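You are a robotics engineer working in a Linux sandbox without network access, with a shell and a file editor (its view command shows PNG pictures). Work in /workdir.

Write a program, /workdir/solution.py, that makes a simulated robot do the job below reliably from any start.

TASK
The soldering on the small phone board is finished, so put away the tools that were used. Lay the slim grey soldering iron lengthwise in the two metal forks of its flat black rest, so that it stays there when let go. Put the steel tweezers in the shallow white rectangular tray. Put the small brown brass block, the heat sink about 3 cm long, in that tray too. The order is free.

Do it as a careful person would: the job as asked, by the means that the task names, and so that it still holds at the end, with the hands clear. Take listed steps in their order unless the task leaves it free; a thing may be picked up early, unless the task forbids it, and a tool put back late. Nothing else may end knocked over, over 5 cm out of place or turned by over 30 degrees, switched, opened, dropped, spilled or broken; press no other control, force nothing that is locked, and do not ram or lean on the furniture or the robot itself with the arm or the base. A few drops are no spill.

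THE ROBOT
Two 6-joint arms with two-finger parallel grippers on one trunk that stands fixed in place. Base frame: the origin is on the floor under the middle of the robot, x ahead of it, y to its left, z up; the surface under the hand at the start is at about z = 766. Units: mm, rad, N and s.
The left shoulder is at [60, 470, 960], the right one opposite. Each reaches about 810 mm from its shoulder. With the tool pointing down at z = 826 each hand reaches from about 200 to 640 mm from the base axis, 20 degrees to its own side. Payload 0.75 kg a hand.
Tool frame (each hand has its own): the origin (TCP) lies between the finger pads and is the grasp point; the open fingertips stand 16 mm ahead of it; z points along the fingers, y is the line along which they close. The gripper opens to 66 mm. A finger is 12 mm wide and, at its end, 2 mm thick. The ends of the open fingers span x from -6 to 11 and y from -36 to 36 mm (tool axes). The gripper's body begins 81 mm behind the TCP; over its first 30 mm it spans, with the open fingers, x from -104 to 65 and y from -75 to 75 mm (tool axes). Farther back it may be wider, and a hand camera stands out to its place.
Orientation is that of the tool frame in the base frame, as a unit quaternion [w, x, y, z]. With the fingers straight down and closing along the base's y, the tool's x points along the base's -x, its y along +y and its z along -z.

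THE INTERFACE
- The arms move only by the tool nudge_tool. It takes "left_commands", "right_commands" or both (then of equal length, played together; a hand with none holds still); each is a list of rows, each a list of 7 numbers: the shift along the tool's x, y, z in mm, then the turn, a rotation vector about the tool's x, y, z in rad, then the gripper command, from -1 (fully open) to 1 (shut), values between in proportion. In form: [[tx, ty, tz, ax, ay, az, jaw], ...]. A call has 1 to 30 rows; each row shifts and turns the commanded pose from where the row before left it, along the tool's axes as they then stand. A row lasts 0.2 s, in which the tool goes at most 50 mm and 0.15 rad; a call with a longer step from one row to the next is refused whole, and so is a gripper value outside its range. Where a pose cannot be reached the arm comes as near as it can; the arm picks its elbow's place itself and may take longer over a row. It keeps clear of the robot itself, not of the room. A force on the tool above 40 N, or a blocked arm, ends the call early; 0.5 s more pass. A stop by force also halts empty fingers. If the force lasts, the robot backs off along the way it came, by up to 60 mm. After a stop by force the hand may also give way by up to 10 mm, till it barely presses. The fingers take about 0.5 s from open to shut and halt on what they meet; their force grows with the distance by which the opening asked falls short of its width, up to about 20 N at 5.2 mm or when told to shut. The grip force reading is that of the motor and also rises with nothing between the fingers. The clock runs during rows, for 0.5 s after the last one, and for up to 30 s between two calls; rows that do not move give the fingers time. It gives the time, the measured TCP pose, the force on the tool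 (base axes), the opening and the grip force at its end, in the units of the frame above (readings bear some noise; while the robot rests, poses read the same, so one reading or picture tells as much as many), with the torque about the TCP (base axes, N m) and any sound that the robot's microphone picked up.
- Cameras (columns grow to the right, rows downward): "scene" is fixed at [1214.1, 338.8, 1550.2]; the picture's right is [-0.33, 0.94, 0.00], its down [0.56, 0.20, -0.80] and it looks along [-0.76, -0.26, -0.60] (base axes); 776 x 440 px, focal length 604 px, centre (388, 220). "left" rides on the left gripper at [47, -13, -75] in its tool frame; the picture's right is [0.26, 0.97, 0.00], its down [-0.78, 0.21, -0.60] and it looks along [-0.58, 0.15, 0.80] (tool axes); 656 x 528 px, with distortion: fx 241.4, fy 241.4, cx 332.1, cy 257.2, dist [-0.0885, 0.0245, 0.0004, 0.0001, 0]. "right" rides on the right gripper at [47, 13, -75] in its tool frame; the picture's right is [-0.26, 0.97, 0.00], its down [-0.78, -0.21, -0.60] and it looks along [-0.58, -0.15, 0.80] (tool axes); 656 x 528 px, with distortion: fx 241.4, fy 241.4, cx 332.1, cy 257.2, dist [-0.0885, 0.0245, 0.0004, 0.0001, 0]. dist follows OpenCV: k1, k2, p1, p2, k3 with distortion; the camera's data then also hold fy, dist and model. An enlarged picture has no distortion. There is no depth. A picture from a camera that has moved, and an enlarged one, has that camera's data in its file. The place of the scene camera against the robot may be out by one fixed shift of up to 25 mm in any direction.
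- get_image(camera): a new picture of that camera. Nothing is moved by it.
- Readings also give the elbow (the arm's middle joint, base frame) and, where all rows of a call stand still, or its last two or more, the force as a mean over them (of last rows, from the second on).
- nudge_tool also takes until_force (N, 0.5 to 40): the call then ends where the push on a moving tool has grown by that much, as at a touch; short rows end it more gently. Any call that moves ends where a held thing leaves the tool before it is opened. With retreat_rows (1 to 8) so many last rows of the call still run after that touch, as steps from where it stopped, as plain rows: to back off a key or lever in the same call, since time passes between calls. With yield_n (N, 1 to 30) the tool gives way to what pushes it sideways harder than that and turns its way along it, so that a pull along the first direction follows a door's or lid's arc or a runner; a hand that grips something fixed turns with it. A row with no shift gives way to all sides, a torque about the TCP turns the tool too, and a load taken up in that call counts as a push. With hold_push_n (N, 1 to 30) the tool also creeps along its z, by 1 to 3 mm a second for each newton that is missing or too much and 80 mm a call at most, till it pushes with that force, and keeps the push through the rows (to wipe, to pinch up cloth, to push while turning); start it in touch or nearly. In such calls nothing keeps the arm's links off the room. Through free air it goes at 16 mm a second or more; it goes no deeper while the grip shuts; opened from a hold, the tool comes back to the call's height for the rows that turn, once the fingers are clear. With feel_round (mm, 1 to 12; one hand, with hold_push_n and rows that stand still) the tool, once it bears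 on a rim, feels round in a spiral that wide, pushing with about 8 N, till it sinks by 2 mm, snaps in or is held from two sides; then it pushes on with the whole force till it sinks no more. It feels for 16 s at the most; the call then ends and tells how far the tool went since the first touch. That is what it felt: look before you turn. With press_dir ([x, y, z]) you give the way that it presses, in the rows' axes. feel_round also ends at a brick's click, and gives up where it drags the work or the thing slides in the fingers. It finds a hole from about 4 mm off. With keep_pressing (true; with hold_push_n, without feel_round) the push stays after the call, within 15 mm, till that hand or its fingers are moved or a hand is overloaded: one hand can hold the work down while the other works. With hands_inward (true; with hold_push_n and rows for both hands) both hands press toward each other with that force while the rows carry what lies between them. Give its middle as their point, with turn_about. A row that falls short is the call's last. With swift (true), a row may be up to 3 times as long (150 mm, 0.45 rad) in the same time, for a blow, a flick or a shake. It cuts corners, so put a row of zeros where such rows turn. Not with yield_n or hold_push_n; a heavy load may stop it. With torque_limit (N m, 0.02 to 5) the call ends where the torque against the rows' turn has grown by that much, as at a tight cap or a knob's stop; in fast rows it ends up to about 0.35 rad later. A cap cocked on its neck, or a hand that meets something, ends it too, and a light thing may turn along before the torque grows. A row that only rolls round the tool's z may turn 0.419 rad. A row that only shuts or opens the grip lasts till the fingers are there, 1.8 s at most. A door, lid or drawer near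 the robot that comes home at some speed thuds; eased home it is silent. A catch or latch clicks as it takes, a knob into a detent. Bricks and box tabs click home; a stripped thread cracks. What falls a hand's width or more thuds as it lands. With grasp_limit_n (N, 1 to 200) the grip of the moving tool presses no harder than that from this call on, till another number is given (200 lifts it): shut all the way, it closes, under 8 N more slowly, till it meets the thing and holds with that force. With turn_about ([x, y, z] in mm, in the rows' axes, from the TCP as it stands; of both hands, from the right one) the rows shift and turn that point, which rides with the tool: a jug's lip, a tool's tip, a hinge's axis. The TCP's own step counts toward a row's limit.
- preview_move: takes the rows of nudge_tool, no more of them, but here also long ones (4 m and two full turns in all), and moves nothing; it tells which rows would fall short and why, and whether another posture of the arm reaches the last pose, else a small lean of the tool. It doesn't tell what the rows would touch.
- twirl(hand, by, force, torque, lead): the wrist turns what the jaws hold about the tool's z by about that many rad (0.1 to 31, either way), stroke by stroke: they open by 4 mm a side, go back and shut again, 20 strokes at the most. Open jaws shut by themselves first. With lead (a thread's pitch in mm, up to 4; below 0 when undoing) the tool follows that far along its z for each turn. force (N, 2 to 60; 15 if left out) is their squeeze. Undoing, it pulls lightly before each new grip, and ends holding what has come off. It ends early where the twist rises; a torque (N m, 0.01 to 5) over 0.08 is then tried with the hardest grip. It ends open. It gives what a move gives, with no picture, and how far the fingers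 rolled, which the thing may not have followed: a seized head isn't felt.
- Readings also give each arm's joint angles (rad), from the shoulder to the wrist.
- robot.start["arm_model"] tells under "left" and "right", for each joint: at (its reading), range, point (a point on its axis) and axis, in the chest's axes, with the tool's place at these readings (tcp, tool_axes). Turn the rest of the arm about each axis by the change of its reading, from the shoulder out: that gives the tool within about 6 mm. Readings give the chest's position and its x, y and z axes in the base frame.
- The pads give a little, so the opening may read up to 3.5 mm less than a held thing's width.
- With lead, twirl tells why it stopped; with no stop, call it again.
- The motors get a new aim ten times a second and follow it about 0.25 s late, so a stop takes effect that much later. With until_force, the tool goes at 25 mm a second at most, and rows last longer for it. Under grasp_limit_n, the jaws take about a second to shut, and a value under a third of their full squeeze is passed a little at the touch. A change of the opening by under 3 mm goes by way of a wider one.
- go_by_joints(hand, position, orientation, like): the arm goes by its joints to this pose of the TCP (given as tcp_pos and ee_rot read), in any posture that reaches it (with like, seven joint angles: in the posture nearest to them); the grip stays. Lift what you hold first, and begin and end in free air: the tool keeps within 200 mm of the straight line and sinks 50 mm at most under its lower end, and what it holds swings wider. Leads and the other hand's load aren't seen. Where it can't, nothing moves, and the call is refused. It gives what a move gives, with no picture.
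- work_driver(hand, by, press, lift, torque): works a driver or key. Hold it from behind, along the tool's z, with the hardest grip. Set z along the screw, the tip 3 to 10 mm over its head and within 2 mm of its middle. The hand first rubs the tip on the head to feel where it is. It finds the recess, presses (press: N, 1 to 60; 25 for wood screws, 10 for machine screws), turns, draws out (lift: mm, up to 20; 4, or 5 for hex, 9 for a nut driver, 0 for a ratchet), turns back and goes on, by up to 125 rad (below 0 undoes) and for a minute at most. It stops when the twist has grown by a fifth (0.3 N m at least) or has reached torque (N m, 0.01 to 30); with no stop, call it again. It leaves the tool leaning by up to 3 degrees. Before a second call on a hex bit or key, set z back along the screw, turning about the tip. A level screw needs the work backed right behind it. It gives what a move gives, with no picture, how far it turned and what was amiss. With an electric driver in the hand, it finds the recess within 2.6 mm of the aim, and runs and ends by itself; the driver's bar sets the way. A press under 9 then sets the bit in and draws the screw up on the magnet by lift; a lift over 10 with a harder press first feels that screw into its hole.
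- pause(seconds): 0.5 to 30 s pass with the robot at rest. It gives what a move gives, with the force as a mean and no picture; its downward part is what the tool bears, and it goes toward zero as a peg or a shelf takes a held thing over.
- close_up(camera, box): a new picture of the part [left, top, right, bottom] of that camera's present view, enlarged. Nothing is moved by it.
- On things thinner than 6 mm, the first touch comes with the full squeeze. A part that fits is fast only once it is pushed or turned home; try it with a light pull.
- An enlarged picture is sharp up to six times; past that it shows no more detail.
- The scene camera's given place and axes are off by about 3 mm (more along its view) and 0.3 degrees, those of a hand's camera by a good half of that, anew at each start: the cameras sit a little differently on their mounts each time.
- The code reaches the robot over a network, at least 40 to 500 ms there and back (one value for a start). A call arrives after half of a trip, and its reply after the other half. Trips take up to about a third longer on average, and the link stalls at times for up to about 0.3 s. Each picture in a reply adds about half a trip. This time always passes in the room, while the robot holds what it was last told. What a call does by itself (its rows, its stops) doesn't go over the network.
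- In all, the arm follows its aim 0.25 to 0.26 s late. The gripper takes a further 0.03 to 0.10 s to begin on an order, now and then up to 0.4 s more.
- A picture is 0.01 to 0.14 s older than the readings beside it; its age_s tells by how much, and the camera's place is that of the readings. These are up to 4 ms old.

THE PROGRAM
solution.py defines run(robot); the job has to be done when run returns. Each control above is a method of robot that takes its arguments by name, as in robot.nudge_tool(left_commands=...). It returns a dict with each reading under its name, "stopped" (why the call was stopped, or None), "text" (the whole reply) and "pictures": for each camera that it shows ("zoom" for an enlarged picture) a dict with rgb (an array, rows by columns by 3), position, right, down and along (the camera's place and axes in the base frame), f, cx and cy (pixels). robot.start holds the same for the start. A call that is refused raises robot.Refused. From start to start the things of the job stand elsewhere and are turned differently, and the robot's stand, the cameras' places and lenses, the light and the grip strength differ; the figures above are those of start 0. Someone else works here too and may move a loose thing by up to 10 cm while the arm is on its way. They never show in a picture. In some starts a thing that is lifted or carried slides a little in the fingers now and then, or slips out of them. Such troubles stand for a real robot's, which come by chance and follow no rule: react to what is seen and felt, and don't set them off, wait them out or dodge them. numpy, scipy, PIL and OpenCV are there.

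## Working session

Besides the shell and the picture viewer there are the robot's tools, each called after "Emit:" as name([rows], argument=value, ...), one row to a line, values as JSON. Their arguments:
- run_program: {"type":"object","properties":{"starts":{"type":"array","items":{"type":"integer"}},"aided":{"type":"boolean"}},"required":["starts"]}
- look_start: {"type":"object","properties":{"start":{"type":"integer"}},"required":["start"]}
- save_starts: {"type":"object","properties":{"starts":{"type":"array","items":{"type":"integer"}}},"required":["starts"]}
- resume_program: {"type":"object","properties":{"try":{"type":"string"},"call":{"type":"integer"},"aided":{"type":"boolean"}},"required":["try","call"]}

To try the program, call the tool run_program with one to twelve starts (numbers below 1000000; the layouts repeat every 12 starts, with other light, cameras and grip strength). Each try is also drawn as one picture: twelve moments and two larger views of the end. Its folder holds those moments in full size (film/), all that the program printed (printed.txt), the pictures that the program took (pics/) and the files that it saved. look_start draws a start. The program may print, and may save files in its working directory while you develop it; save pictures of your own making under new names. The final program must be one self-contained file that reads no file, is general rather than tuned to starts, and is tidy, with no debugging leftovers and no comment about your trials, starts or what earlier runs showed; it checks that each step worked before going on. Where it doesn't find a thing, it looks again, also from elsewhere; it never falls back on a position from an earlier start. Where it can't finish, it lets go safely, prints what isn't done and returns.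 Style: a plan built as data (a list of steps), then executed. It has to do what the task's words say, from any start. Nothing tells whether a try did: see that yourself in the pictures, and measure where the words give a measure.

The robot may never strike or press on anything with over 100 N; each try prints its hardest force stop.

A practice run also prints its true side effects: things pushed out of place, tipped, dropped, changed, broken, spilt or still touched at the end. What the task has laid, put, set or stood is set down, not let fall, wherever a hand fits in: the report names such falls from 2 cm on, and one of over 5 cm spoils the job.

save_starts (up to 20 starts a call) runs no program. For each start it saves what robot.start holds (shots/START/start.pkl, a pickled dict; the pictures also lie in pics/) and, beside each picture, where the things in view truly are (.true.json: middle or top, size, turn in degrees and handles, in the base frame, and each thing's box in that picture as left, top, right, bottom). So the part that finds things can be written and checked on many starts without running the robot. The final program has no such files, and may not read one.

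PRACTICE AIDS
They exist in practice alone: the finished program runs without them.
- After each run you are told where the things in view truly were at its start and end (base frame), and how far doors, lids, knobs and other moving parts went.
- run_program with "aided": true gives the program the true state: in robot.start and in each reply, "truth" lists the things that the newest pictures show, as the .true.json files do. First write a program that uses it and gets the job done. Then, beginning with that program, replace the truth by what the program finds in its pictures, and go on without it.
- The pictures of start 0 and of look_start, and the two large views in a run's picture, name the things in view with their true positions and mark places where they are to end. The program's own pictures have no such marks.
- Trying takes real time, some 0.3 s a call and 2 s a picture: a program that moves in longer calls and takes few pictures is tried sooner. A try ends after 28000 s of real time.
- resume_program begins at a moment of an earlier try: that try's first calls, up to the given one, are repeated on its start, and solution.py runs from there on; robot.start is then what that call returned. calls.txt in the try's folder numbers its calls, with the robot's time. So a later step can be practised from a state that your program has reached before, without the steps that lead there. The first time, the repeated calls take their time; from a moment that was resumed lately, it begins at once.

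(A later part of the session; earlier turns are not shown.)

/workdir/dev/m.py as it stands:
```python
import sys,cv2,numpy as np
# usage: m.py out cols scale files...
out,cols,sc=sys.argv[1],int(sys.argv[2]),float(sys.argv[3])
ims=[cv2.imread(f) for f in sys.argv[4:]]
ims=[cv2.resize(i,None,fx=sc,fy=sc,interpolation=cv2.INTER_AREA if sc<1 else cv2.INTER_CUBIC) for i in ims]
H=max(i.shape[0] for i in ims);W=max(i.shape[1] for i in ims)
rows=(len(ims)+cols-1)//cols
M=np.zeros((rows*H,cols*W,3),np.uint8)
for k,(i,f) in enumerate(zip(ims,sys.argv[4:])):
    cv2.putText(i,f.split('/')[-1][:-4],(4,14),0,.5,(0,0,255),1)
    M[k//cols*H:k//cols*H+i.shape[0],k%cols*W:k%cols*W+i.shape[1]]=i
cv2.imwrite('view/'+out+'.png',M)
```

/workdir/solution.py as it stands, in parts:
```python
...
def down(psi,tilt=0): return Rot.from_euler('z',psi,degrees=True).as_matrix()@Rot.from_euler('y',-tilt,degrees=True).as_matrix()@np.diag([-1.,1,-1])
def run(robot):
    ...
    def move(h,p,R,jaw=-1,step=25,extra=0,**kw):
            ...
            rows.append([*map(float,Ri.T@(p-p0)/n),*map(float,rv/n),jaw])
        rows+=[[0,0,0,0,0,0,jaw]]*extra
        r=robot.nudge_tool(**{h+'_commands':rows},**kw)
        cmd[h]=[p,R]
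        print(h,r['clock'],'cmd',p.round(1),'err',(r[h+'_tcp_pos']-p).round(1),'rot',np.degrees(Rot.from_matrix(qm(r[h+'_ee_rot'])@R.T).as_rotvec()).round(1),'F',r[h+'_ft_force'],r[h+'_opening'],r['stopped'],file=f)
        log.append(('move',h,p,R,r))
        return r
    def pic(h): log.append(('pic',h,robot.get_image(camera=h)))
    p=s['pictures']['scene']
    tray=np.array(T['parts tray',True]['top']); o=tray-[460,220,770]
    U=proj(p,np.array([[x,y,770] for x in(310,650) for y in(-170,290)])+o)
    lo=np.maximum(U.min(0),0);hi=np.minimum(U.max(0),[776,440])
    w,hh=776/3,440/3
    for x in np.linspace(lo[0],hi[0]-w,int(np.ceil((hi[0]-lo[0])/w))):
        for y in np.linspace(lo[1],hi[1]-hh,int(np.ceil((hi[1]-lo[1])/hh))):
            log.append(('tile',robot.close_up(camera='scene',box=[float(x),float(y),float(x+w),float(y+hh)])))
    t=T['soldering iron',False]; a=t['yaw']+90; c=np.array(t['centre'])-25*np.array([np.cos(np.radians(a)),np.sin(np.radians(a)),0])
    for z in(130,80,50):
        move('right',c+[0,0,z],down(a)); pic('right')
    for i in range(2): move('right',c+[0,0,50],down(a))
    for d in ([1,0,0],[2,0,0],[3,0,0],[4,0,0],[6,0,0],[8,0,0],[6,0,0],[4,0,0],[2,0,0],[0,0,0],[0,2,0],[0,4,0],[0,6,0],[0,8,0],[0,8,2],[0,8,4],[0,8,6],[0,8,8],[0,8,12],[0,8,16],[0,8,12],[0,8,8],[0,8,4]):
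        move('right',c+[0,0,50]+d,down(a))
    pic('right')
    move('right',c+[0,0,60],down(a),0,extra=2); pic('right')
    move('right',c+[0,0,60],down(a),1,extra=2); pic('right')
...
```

```bash
cd /workdir; P=runs/003_start0/pics; python3 dev/m.py a 3 1 $P/009_right.png $P/011_right.png $P/047_right.png $P/053_right.png $P/061_left.png $P/066_left.png $P/070_left.png $P/076_left.png $P/078_left.png; cat runs/003_start5/out.txt | cut -c1-130
```

```text
right 4.0 cmd [353.4 -58.7 906. ] err [-1.7 -1.   5.4] rot [-0.1  0.2 -0. ] F [-12.8, -17.1, -0.4] 66.0 None
right 5.5 cmd [353.4 -58.7 856. ] err [ 1.5  2.6 10.2] rot [ 0.6 -0.3 -0. ] F [1.9, 3.6, 5.8] 66.0 None
right 6.9 cmd [353.4 -58.7 826. ] err [2.4 3.6 9.4] rot [ 0.8 -0.3  0.1] F [2.7, 4.6, 5.5] 66.0 None
right 8.2 cmd [353.4 -58.7 826. ] err [2.2 3.1 7.9] rot [ 0.6 -0.3  0.1] F [2.1, 3.3, 6.2] 66.0 None
right 9.2 cmd [353.4 -58.7 826. ] err [2.2 2.9 7.5] rot [ 0.6 -0.3  0.1] F [1.5, 2.9, 4.7] 66.0 None
right 10.1 cmd [354.4 -58.7 826. ] err [1.1 2.5 6.8] rot [ 0.5 -0.2  0.1] F [-3.5, -4.6, 5.4] 66.0 None
right 11.0 cmd [355.4 -58.7 826. ] err [-0.   1.6  4.3] rot [ 0.3 -0.1  0.1] F [-9.0, -12.4, 3.0] 66.0 None
right 12.0 cmd [356.4 -58.7 826. ] err [-0.5  1.3  3.8] rot [ 0.3 -0.1  0.1] F [-14.3, -17.5, 0.6] 66.0 None
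right 12.9 cmd [357.4 -58.7 826. ] err [-0.8  0.9  3.9] rot [ 0.3 -0.1  0.1] F [-13.3, -15.9, 1.8] 66.0 None
right 13.9 cmd [359.4 -58.7 826. ] err [-1.3  0.7  3.4] rot [ 0.3 -0.1  0.1] F [-12.9, -18.0, 1.0] 66.0 None
right 14.8 cmd [361.4 -58.7 826. ] err [-1.4  1.4  3.4] rot [0.3 0.  0.1] F [-11.9, -16.4, 0.4] 66.0 None
right 15.8 cmd [359.4 -58.7 826. ] err [0.9 1.3 3.5] rot [0.3 0.  0.1] F [-3.9, -5.2, 1.3] 66.0 None
right 16.7 cmd [357.4 -58.7 826. ] err [2.7 1.3 3.4] rot [0.3 0.  0.1] F [3.3, 4.0, 2.2] 66.0 None
right 17.6 cmd [355.4 -58.7 826. ] err [2.2 1.6 2.2] rot [0.1 0.1 0.1] F [6.7, 9.2, 2.5] 66.0 None
right 18.5 cmd [353.4 -58.7 826. ] err [2.6 1.  0.6] rot [-0.   0.3  0.1] F [8.3, 10.1, 1.6] 66.0 None
right 19.4 cmd [353.4 -56.7 826. ] err [ 1.2 -0.5  0.1] rot [-0.   0.3  0.1] F [0.7, 0.9, 0.9] 66.0 None
right 20.4 cmd [353.4 -54.7 826. ] err [ 1.2 -1.1  1.5] rot [-0.   0.3  0.1] F [-10.7, -15.4, -0.9] 66.0 None
right 21.3 cmd [353.4 -52.7 826. ] err [ 1.3 -1.   3.5] rot [0.3 0.  0.1] F [-11.7, -18.3, -0.4] 66.0 None
right 22.2 cmd [353.4 -50.7 826. ] err [ 1.2 -1.7  4.5] rot [0.3 0.  0.1] F [-11.9, -18.8, 1.0] 66.0 None
right 23.1 cmd [353.4 -50.7 828. ] err [ 1.  -0.5  3.9] rot [0.3 0.  0.1] F [-12.0, -19.0, 0.2] 66.0 None
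right 24.1 cmd [353.4 -50.7 830. ] err [ 1.  -0.5  2.3] rot [0.1 0.1 0.1] F [-11.0, -13.5, 0.5] 66.0 None
right 25.0 cmd [353.4 -50.7 832. ] err [ 0.5 -1.2  0.5] rot [-0.   0.3  0.1] F [-9.9, -14.1, -0.7] 66.0 None
right 25.9 cmd [353.4 -50.7 834. ] err [ 0.2 -1.1 -0.9] rot [-0.2  0.3  0.1] F [-11.0, -14.8, -1.6] 66.0 None
right 26.9 cmd [353.4 -50.7 838. ] err [-0.5 -2.4 -4.5] rot [-0.5  0.6  0.1] F [-6.6, -9.2, -3.5] 66.0 None
right 27.8 cmd [353.4 -50.7 842. ] err [-0.8 -3.  -7.4] rot [-0.7  0.7  0.1] F [-6.7, -10.8, -4.9] 66.0 None
right 28.7 cmd [353.4 -50.7 838. ] err [-0.5 -2.5 -3.2] rot [-0.7  0.6  0.1] F [0.8, 0.8, -1.3] 66.0 None
right 29.6 cmd [353.4 -50.7 834. ] err [ 0.4 -1.2  0.9] rot [-0.2  0.4  0.1] F [0.2, 0.8, 2.0] 66.0 None
right 30.5 cmd [353.4 -50.7 830. ] err [1.6 0.7 4.6] rot [0.3 0.  0.1] F [3.6, 3.6, 4.8] 66.0 None
right 32.2 cmd [353.4 -58.7 836. ] err [-0.  -0.2 -9.5] rot [-0.8  0.8  0.1] F [11.7, 19.2, -2.5] 33.1 None
right 34.0 cmd [353.4 -58.7 836. ] err [-0.1 -0.9 -9.8] rot [-0.8  0.8  0.1] F [12.4, 17.1, -2.4] 0.0 None
right 35.7 cmd [353.4 -58.7 896. ] err [ -2.3  -3.9 -18.4] rot [-1.6  1.3  0.3] F [-1.4, -1.2, -9.0] 65.8 None
right 39.4 cmd [445. -53. 893.] err [-0.4  1.1  4.4] rot [ 0.4 -0.1  0.4] F [-22.7, -25.3, -5.2] 65.8 None
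right 40.9 cmd [445. -53. 853.] err [ 1.9  2.7 10.4] rot [ 0.8 -0.5  0.3] F [4.8, 4.6, 5.2] 65.8 None
right 44.0 cmd [ 330. -230.  980.] err [ 0.7  2.3 -5.3] rot [ 0.   0.6 -0.2] F [12.6, 12.1, -0.2] 65.8 None
left 48.2 cmd [411. 149. 905.] err [0.1 4.9 3.3] rot [ 0.4 -0.1  0.1] F [-12.7, 11.8, -0.5] 66.0 None
left 49.7 cmd [411. 149. 855.] err [ 4.  -0.1  7.5] rot [-0.2 -0.8 -0.2] F [3.5, -2.0, 5.4] 66.0 None
left 51.1 cmd [411. 149. 825.] err [ 4.  -0.6  7.9] rot [-0.2 -0.8 -0.3] F [2.7, -3.0, 5.6] 66.0 None
left 52.8 cmd [411. 149. 835.] err [ 2.3  1.4 -2.8] rot [ 0.5 -0.4 -0.3] F [3.2, -1.9, -0.5] 33.1 None
left 54.7 cmd [411. 149. 835.] err [ 1.8  1.9 -2.7] rot [ 0.5 -0.3 -0.3] F [5.2, -3.9, -1.7] 0.0 None
left 57.0 cmd [460. 220. 830.] err [-1.9  1.3 -4.3] rot [ 0.6  0.4 -0.5] F [-6.8, 3.9, -2.8] 65.8 None
left 59.9 cmd [460. 220. 830.] err [-1.2  2.  -3.9] rot [0.5 0.4 0. ] F [1.5, -1.5, -0.3] 65.8 None
left 63.5 cmd [519. 127. 874.] err [-2.2  4.5 -0.8] rot [ 0.8  0.5 -0.3] F [-11.1, 10.3, 0.2] 65.8 None
left 64.9 cmd [519. 127. 829.] err [2.2 0.6 9.3] rot [ 0.2 -0.5 -0.2] F [3.4, -1.8, 4.9] 65.8 None
left 68.0 cmd [350. 200. 980.] err [ 4.1  0.5 -7.9] rot [ 0.9  0.2 -0.2] F [11.3, -10.1, -0.1] 65.8 None
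```

View /workdir/view/a.png

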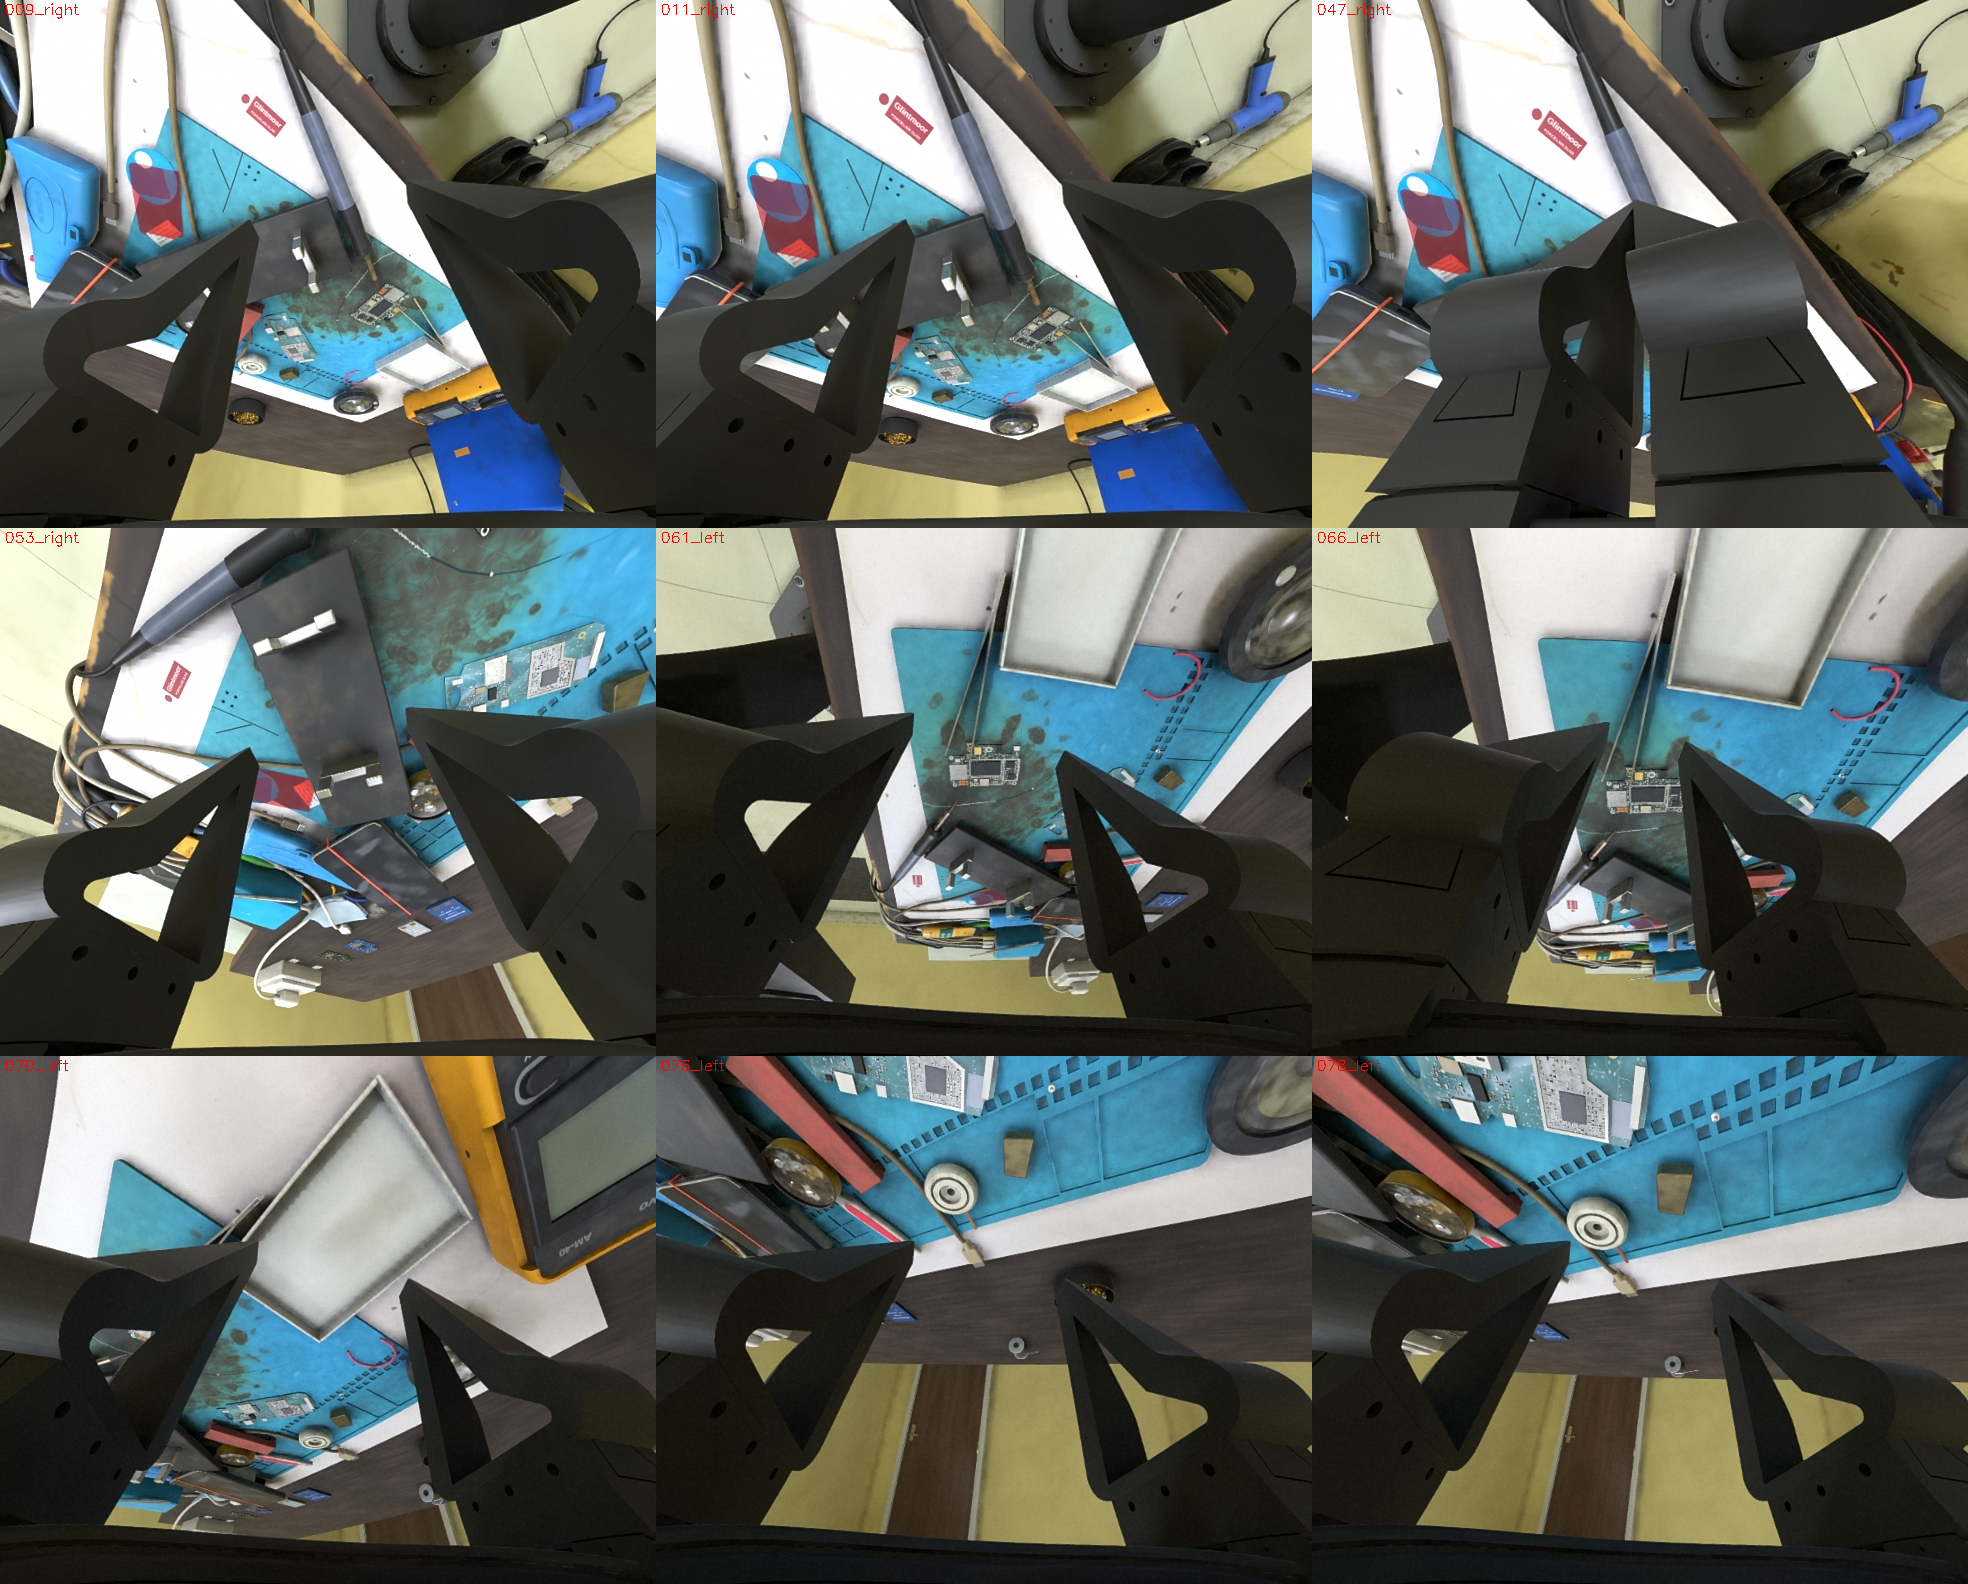

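View /workdir/runs/003_start5/film.png

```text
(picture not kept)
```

```bash
cd /workdir; cat > dev/base.py <<'E'
import numpy as np, cv2, pickle, json
from scipy.spatial.transform import Rotation as Rot
from scipy.optimize import least_squares
np.set_printoptions(suppress=True,precision=2,linewidth=170)
class Cam:
    def __init__(s,p):
        s.rgb=p['rgb']; s.pos=np.array(p['position'],float)
        R=np.array([p['right'],p['down'],p['along']]).T
        u,_,v=np.linalg.svd(R); s.R=u@v
        s.f=p['f'];s.fy=p.get('fy',p['f']);s.c=np.array([p['cx'],p['cy']]);s.d=p.get('dist')
    def proj(s,X):
        d=(np.asarray(X,float)-s.pos)@s.R
        z=np.maximum(d[...,2],1e-3);x=d[...,0]/z;y=d[...,1]/z
        if s.d is not None:
            k1,k2,p1,p2,k3=s.d;r=np.minimum(x*x+y*y,9);k=1+r*(k1+r*(k2+r*k3))
            x,y=x*k+2*p1*x*y+p2*(r+2*x*x),y*k+p1*(r+2*y*y)+2*p2*x*y
        return np.stack([x*s.f+s.c[0],y*s.fy+s.c[1]],-1)
    def ortho(s,x0,x1,y0,y1,res,z=769.5):
        X,Y=np.meshgrid(np.arange(x0,x1,res),np.arange(y0,y1,res),indexing='ij')
        u=s.proj(np.stack([X,Y,np.full_like(X,z)],-1)).clip(-1e4,1e4).astype(np.float32)
        h,w=s.rgb.shape[:2]
        ok=(u[...,0]>1)&(u[...,0]<w-2)&(u[...,1]>1)&(u[...,1]<h-2)
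        return cv2.remap(s.rgb,u,None,cv2.INTER_LINEAR),ok
def truth(s):
    seen={}
    for c in ['scene','left','right']:
        for t in json.load(open(f'shots/{s}/pics/000_{c}.true.json'))['things']:
            seen.setdefault((t['name'],'top' in t),t)
    return seen
def save(n,im): cv2.imwrite(f'view/{n}.png',im[...,::-1] if im.ndim==3 else im)
def qm(q): return Rot.from_quat([q[1],q[2],q[3],q[0]]).as_matrix()
E
cat > dev/t1.py <<'E'
from base import *
L=pickle.load(open('runs/003_start5/log.pkl','rb'))
ref=np.zeros((900,1200,3),np.uint8)
for e in L:
    if e[0]=='tile':
        o,ok=Cam(e[1]['pictures']['zoom']).ortho(270,720,-250,350,.5); ref[ok]=o[ok]
save('a',ref)
sift=cv2.SIFT_create(contrastThreshold=0.01)
k0,d0=sift.detectAndCompute(ref[...,1],None)
for s in range(20):
    st=pickle.load(open(f'shots/{s}/start.pkl','rb'));T=truth(s)
    o=np.array(T['parts tray',True]['top'])-[460,220,770]
    im,ok=Cam(st['pictures']['scene']).ortho(270+o[0],720+o[0],-250+o[1],350+o[1],.5)
    k,d=sift.detectAndCompute(im[...,1],None)
    m=[a for a,b in cv2.BFMatcher().knnMatch(d0,d,k=2) if a.distance<.8*b.distance]
    A=np.float32([k0[a.queryIdx].pt for a in m]);B=np.float32([k[a.trainIdx].pt for a in m])
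    M,inl=cv2.estimateAffinePartial2D(A,B,ransacReprojThreshold=2)
    print(s,inl.sum(),(M@[600,400,1]-[600,400])[::-1]*.5,np.hypot(*M[0,:2]).round(4),np.degrees(M[0,1]).round(2),st['pictures']['left']['dist'],st['pictures']['left']['cx'])
E
PYTHONPATH=dev python3 dev/t1.py
```

```text
Traceback (most recent call last):
  File "/workdir/dev/t1.py", line 1, in <module>
    from base import *
  File "/workdir/dev/base.py", line 1, in <module>
    import numpy as np, cv2, pickle, json
ModuleNotFoundError: No module named 'cv2'
```

View /workdir/view/a.png

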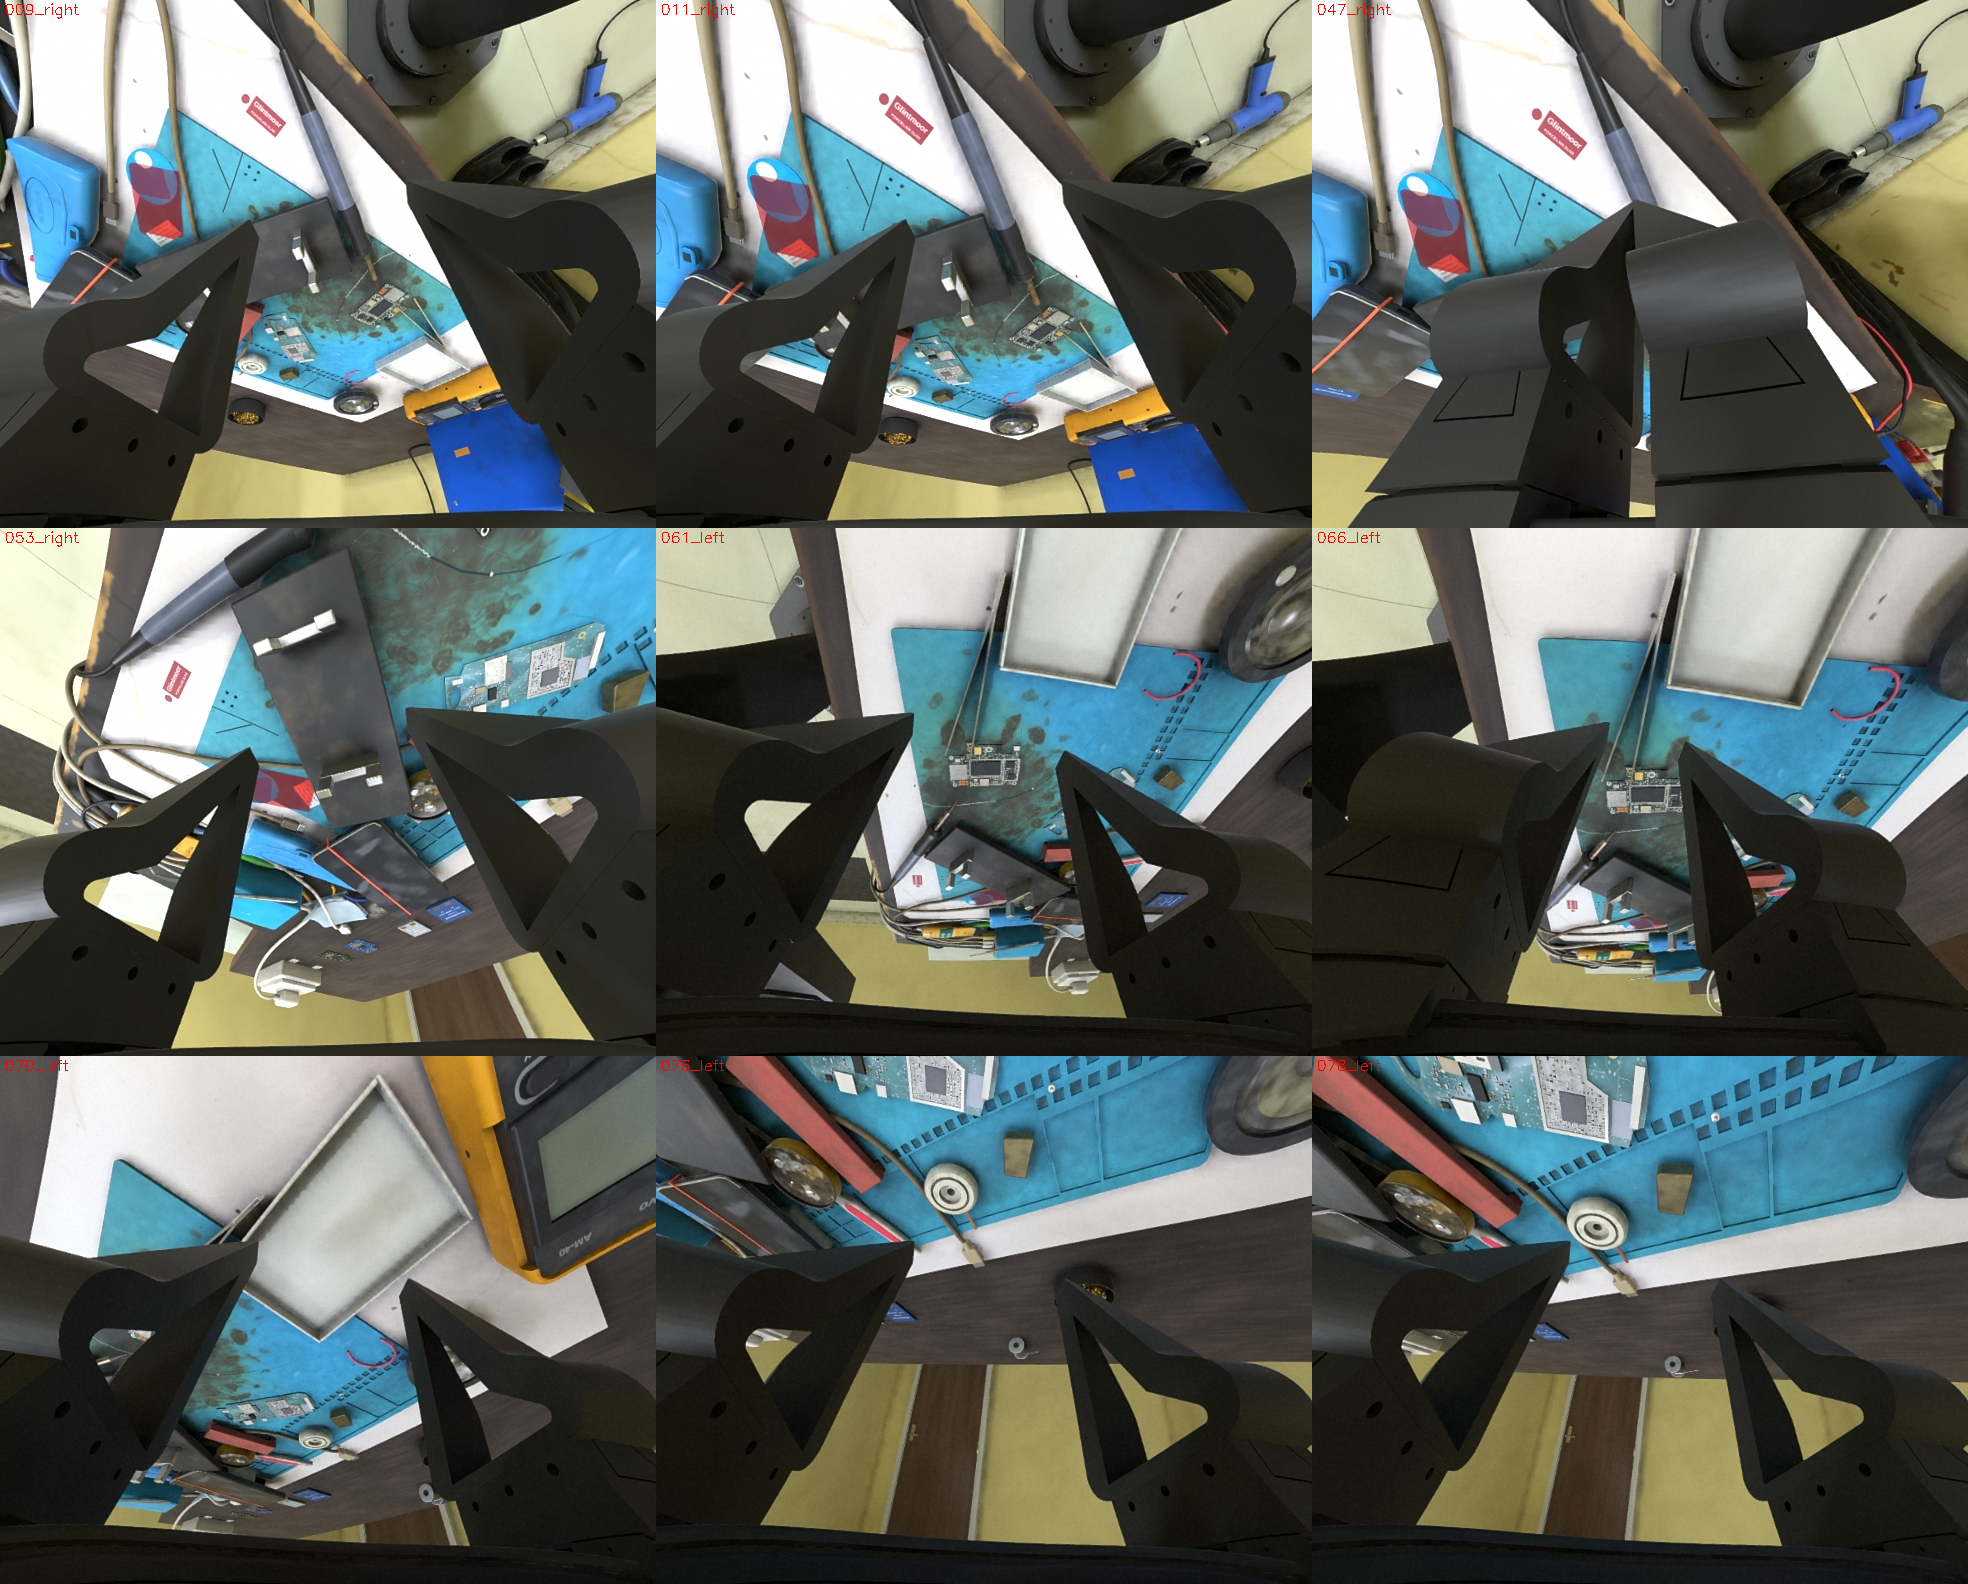

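```bash
cd /workdir; rm view/a.png; python3 dev/t1.py
```

```text
0 78 [-6.54 -2.36] 1.0015 -0.09 [-0.09  0.02  0.    0.    0.  ] 332.1
1 148 [-8.02  6.76] 1.0054 0.13 [-0.09  0.02  0.    0.    0.  ] 332.1
2 84 [-6.81  5.23] 0.984 0.21 [-0.09  0.02  0.    0.    0.  ] 332.1
3 150 [-8.54 -6.26] 1.0176 0.18 [-0.09  0.02  0.    0.    0.  ] 332.1
4 113 [ 3.54 18.07] 0.9919 -0.05 [-0.09  0.02  0.    0.    0.  ] 332.1
5 503 [-0.46 -0.34] 1.0005 0.02 [-0.09  0.02  0.    0.    0.  ] 332.1
6 103 [ 8.15 -3.82] 0.992 0.24 [-0.09  0.02  0.    0.    0.  ] 332.1
7 190 [-2.07  5.47] 0.9915 0.19 [-0.09  0.02  0.    0.    0.  ] 332.1
8 117 [ 1.74 -8.68] 1.0054 0.29 [-0.09  0.02  0.    0.    0.  ] 332.1
9 187 [-1.53 20.67] 0.9965 -0.11 [-0.09  0.02  0.    0.    0.  ] 332.1
10 170 [  2.13 -15.04] 1.0092 0.33 [-0.09  0.02  0.    0.    0.  ] 332.1
11 194 [-6.71  0.78] 0.9984 0.04 [-0.09  0.02  0.    0.    0.  ] 332.1
12 207 [-3.24 -7.4 ] 1.0039 0.09 [-0.09  0.02  0.    0.    0.  ] 332.1
13 87 [-13.24   6.51] 1.0093 0.13 [-0.09  0.02  0.    0.    0.  ] 332.1
14 99 [-8.09  0.  ] 1.0071 0.41 [-0.09  0.02  0.    0.    0.  ] 332.1
15 54 [3.09 4.91] 0.9874 0.33 [-0.09  0.02  0.    0.    0.  ] 332.1
16 123 [ 1.02 22.59] 0.9956 0.32 [-0.09  0.02  0.    0.    0.  ] 332.1
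17 185 [-7.13  5.89] 1.0109 0.32 [-0.09  0.02  0.    0.    0.  ] 332.1
18 118 [-1.39 -4.84] 1.0025 0.19 [-0.09  0.02  0.    0.    0.  ] 332.1
19 117 [ 3.08 -5.98] 0.9923 0.16 [-0.09  0.02  0.    0.    0.  ] 332.1
```

View /workdir/view/a.png

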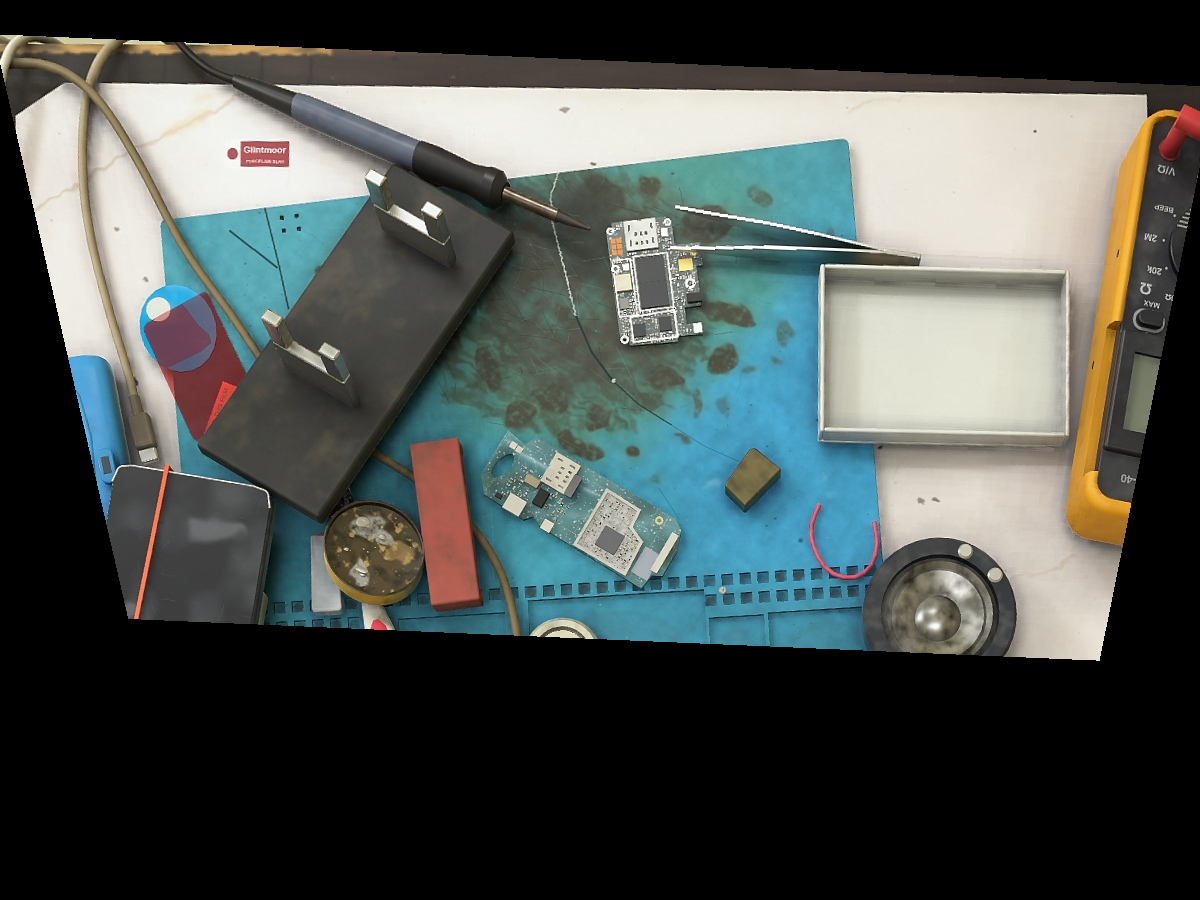

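```bash
cd /workdir; python3 - <<'E'
s=open('solution.py').read()
head=s[:s.index("    t=T['soldering iron',False]")]
head=head.replace("    p=s['pictures']['scene']\n","""    for h,y in(('left',230),('right',-230)):
        move(h,[*cmd[h][0][:2],max(1060,cmd[h][0][2])],cmd[h][1])
        move(h,[250,y,1060],down(0))
    p=s['pictures']['scene']
""").replace("(310,650)","(290,690)").replace("(-170,290)","(-200,310)")
body='''
    def zoom(h,box,tag='zoom'): log.append((tag,h,robot.close_up(camera=h,box=box)))
    rng=np.random.default_rng(int(s['left_tcp_pos'][0]*10))
    for h,c,a in(('right',[335,20,850],90),('left',[340,170,850],-90)):
        c=np.array(c)+o
        for x in(370,450,530):
            move(h,[x,-70 if h=='right' else 130,980],down(0)); pic(h)
            zoom(h,[60,0,388,264]); zoom(h,[268,0,596,264])
        move(h,c+[0,0,60],down(a))
        for j in(-1,-.3,.3,.8,1):
            move(h,c,down(a),j,extra=3); zoom(h,[222,120,442,297],'tips')
        move(h,c,down(a),0,extra=3)
        u=proj(p,c+[0,0,30]); zoom('scene',[u[0]-110,u[1]-62,u[0]+110,u[1]+62],'hand')
        move(h,c+[0,0,20],down(0),0,extra=3)
        u=proj(p,c+[0,0,50]); zoom('scene',[u[0]-110,u[1]-62,u[0]+110,u[1]+62],'hand')
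        for c,a,tl in ((([380,-30,870],60,0),([450,-30,885],-30,0)) if h=='right' else (([430,140,830],83,0),([560,100,840],-35,20))):
            c=np.array(c)+o
            move(h,c+[0,0,30],down(a,tl))
            for i in range(10):
                move(h,c+rng.uniform(-12,12,3),Rot.from_rotvec(rng.uniform(-.06,.06,3)).as_matrix()@down(a,tl),step=10); pic(h)
        move(h,cmd[h][0]+[-30,0,80],down(0))
        move(h,[250,230 if h=='left' else -230,1060],down(0))
    pickle.dump(log,open('log.pkl','wb'))
'''
open('solution.py','w').write(head+body)
E
```

```text
(no output)
```

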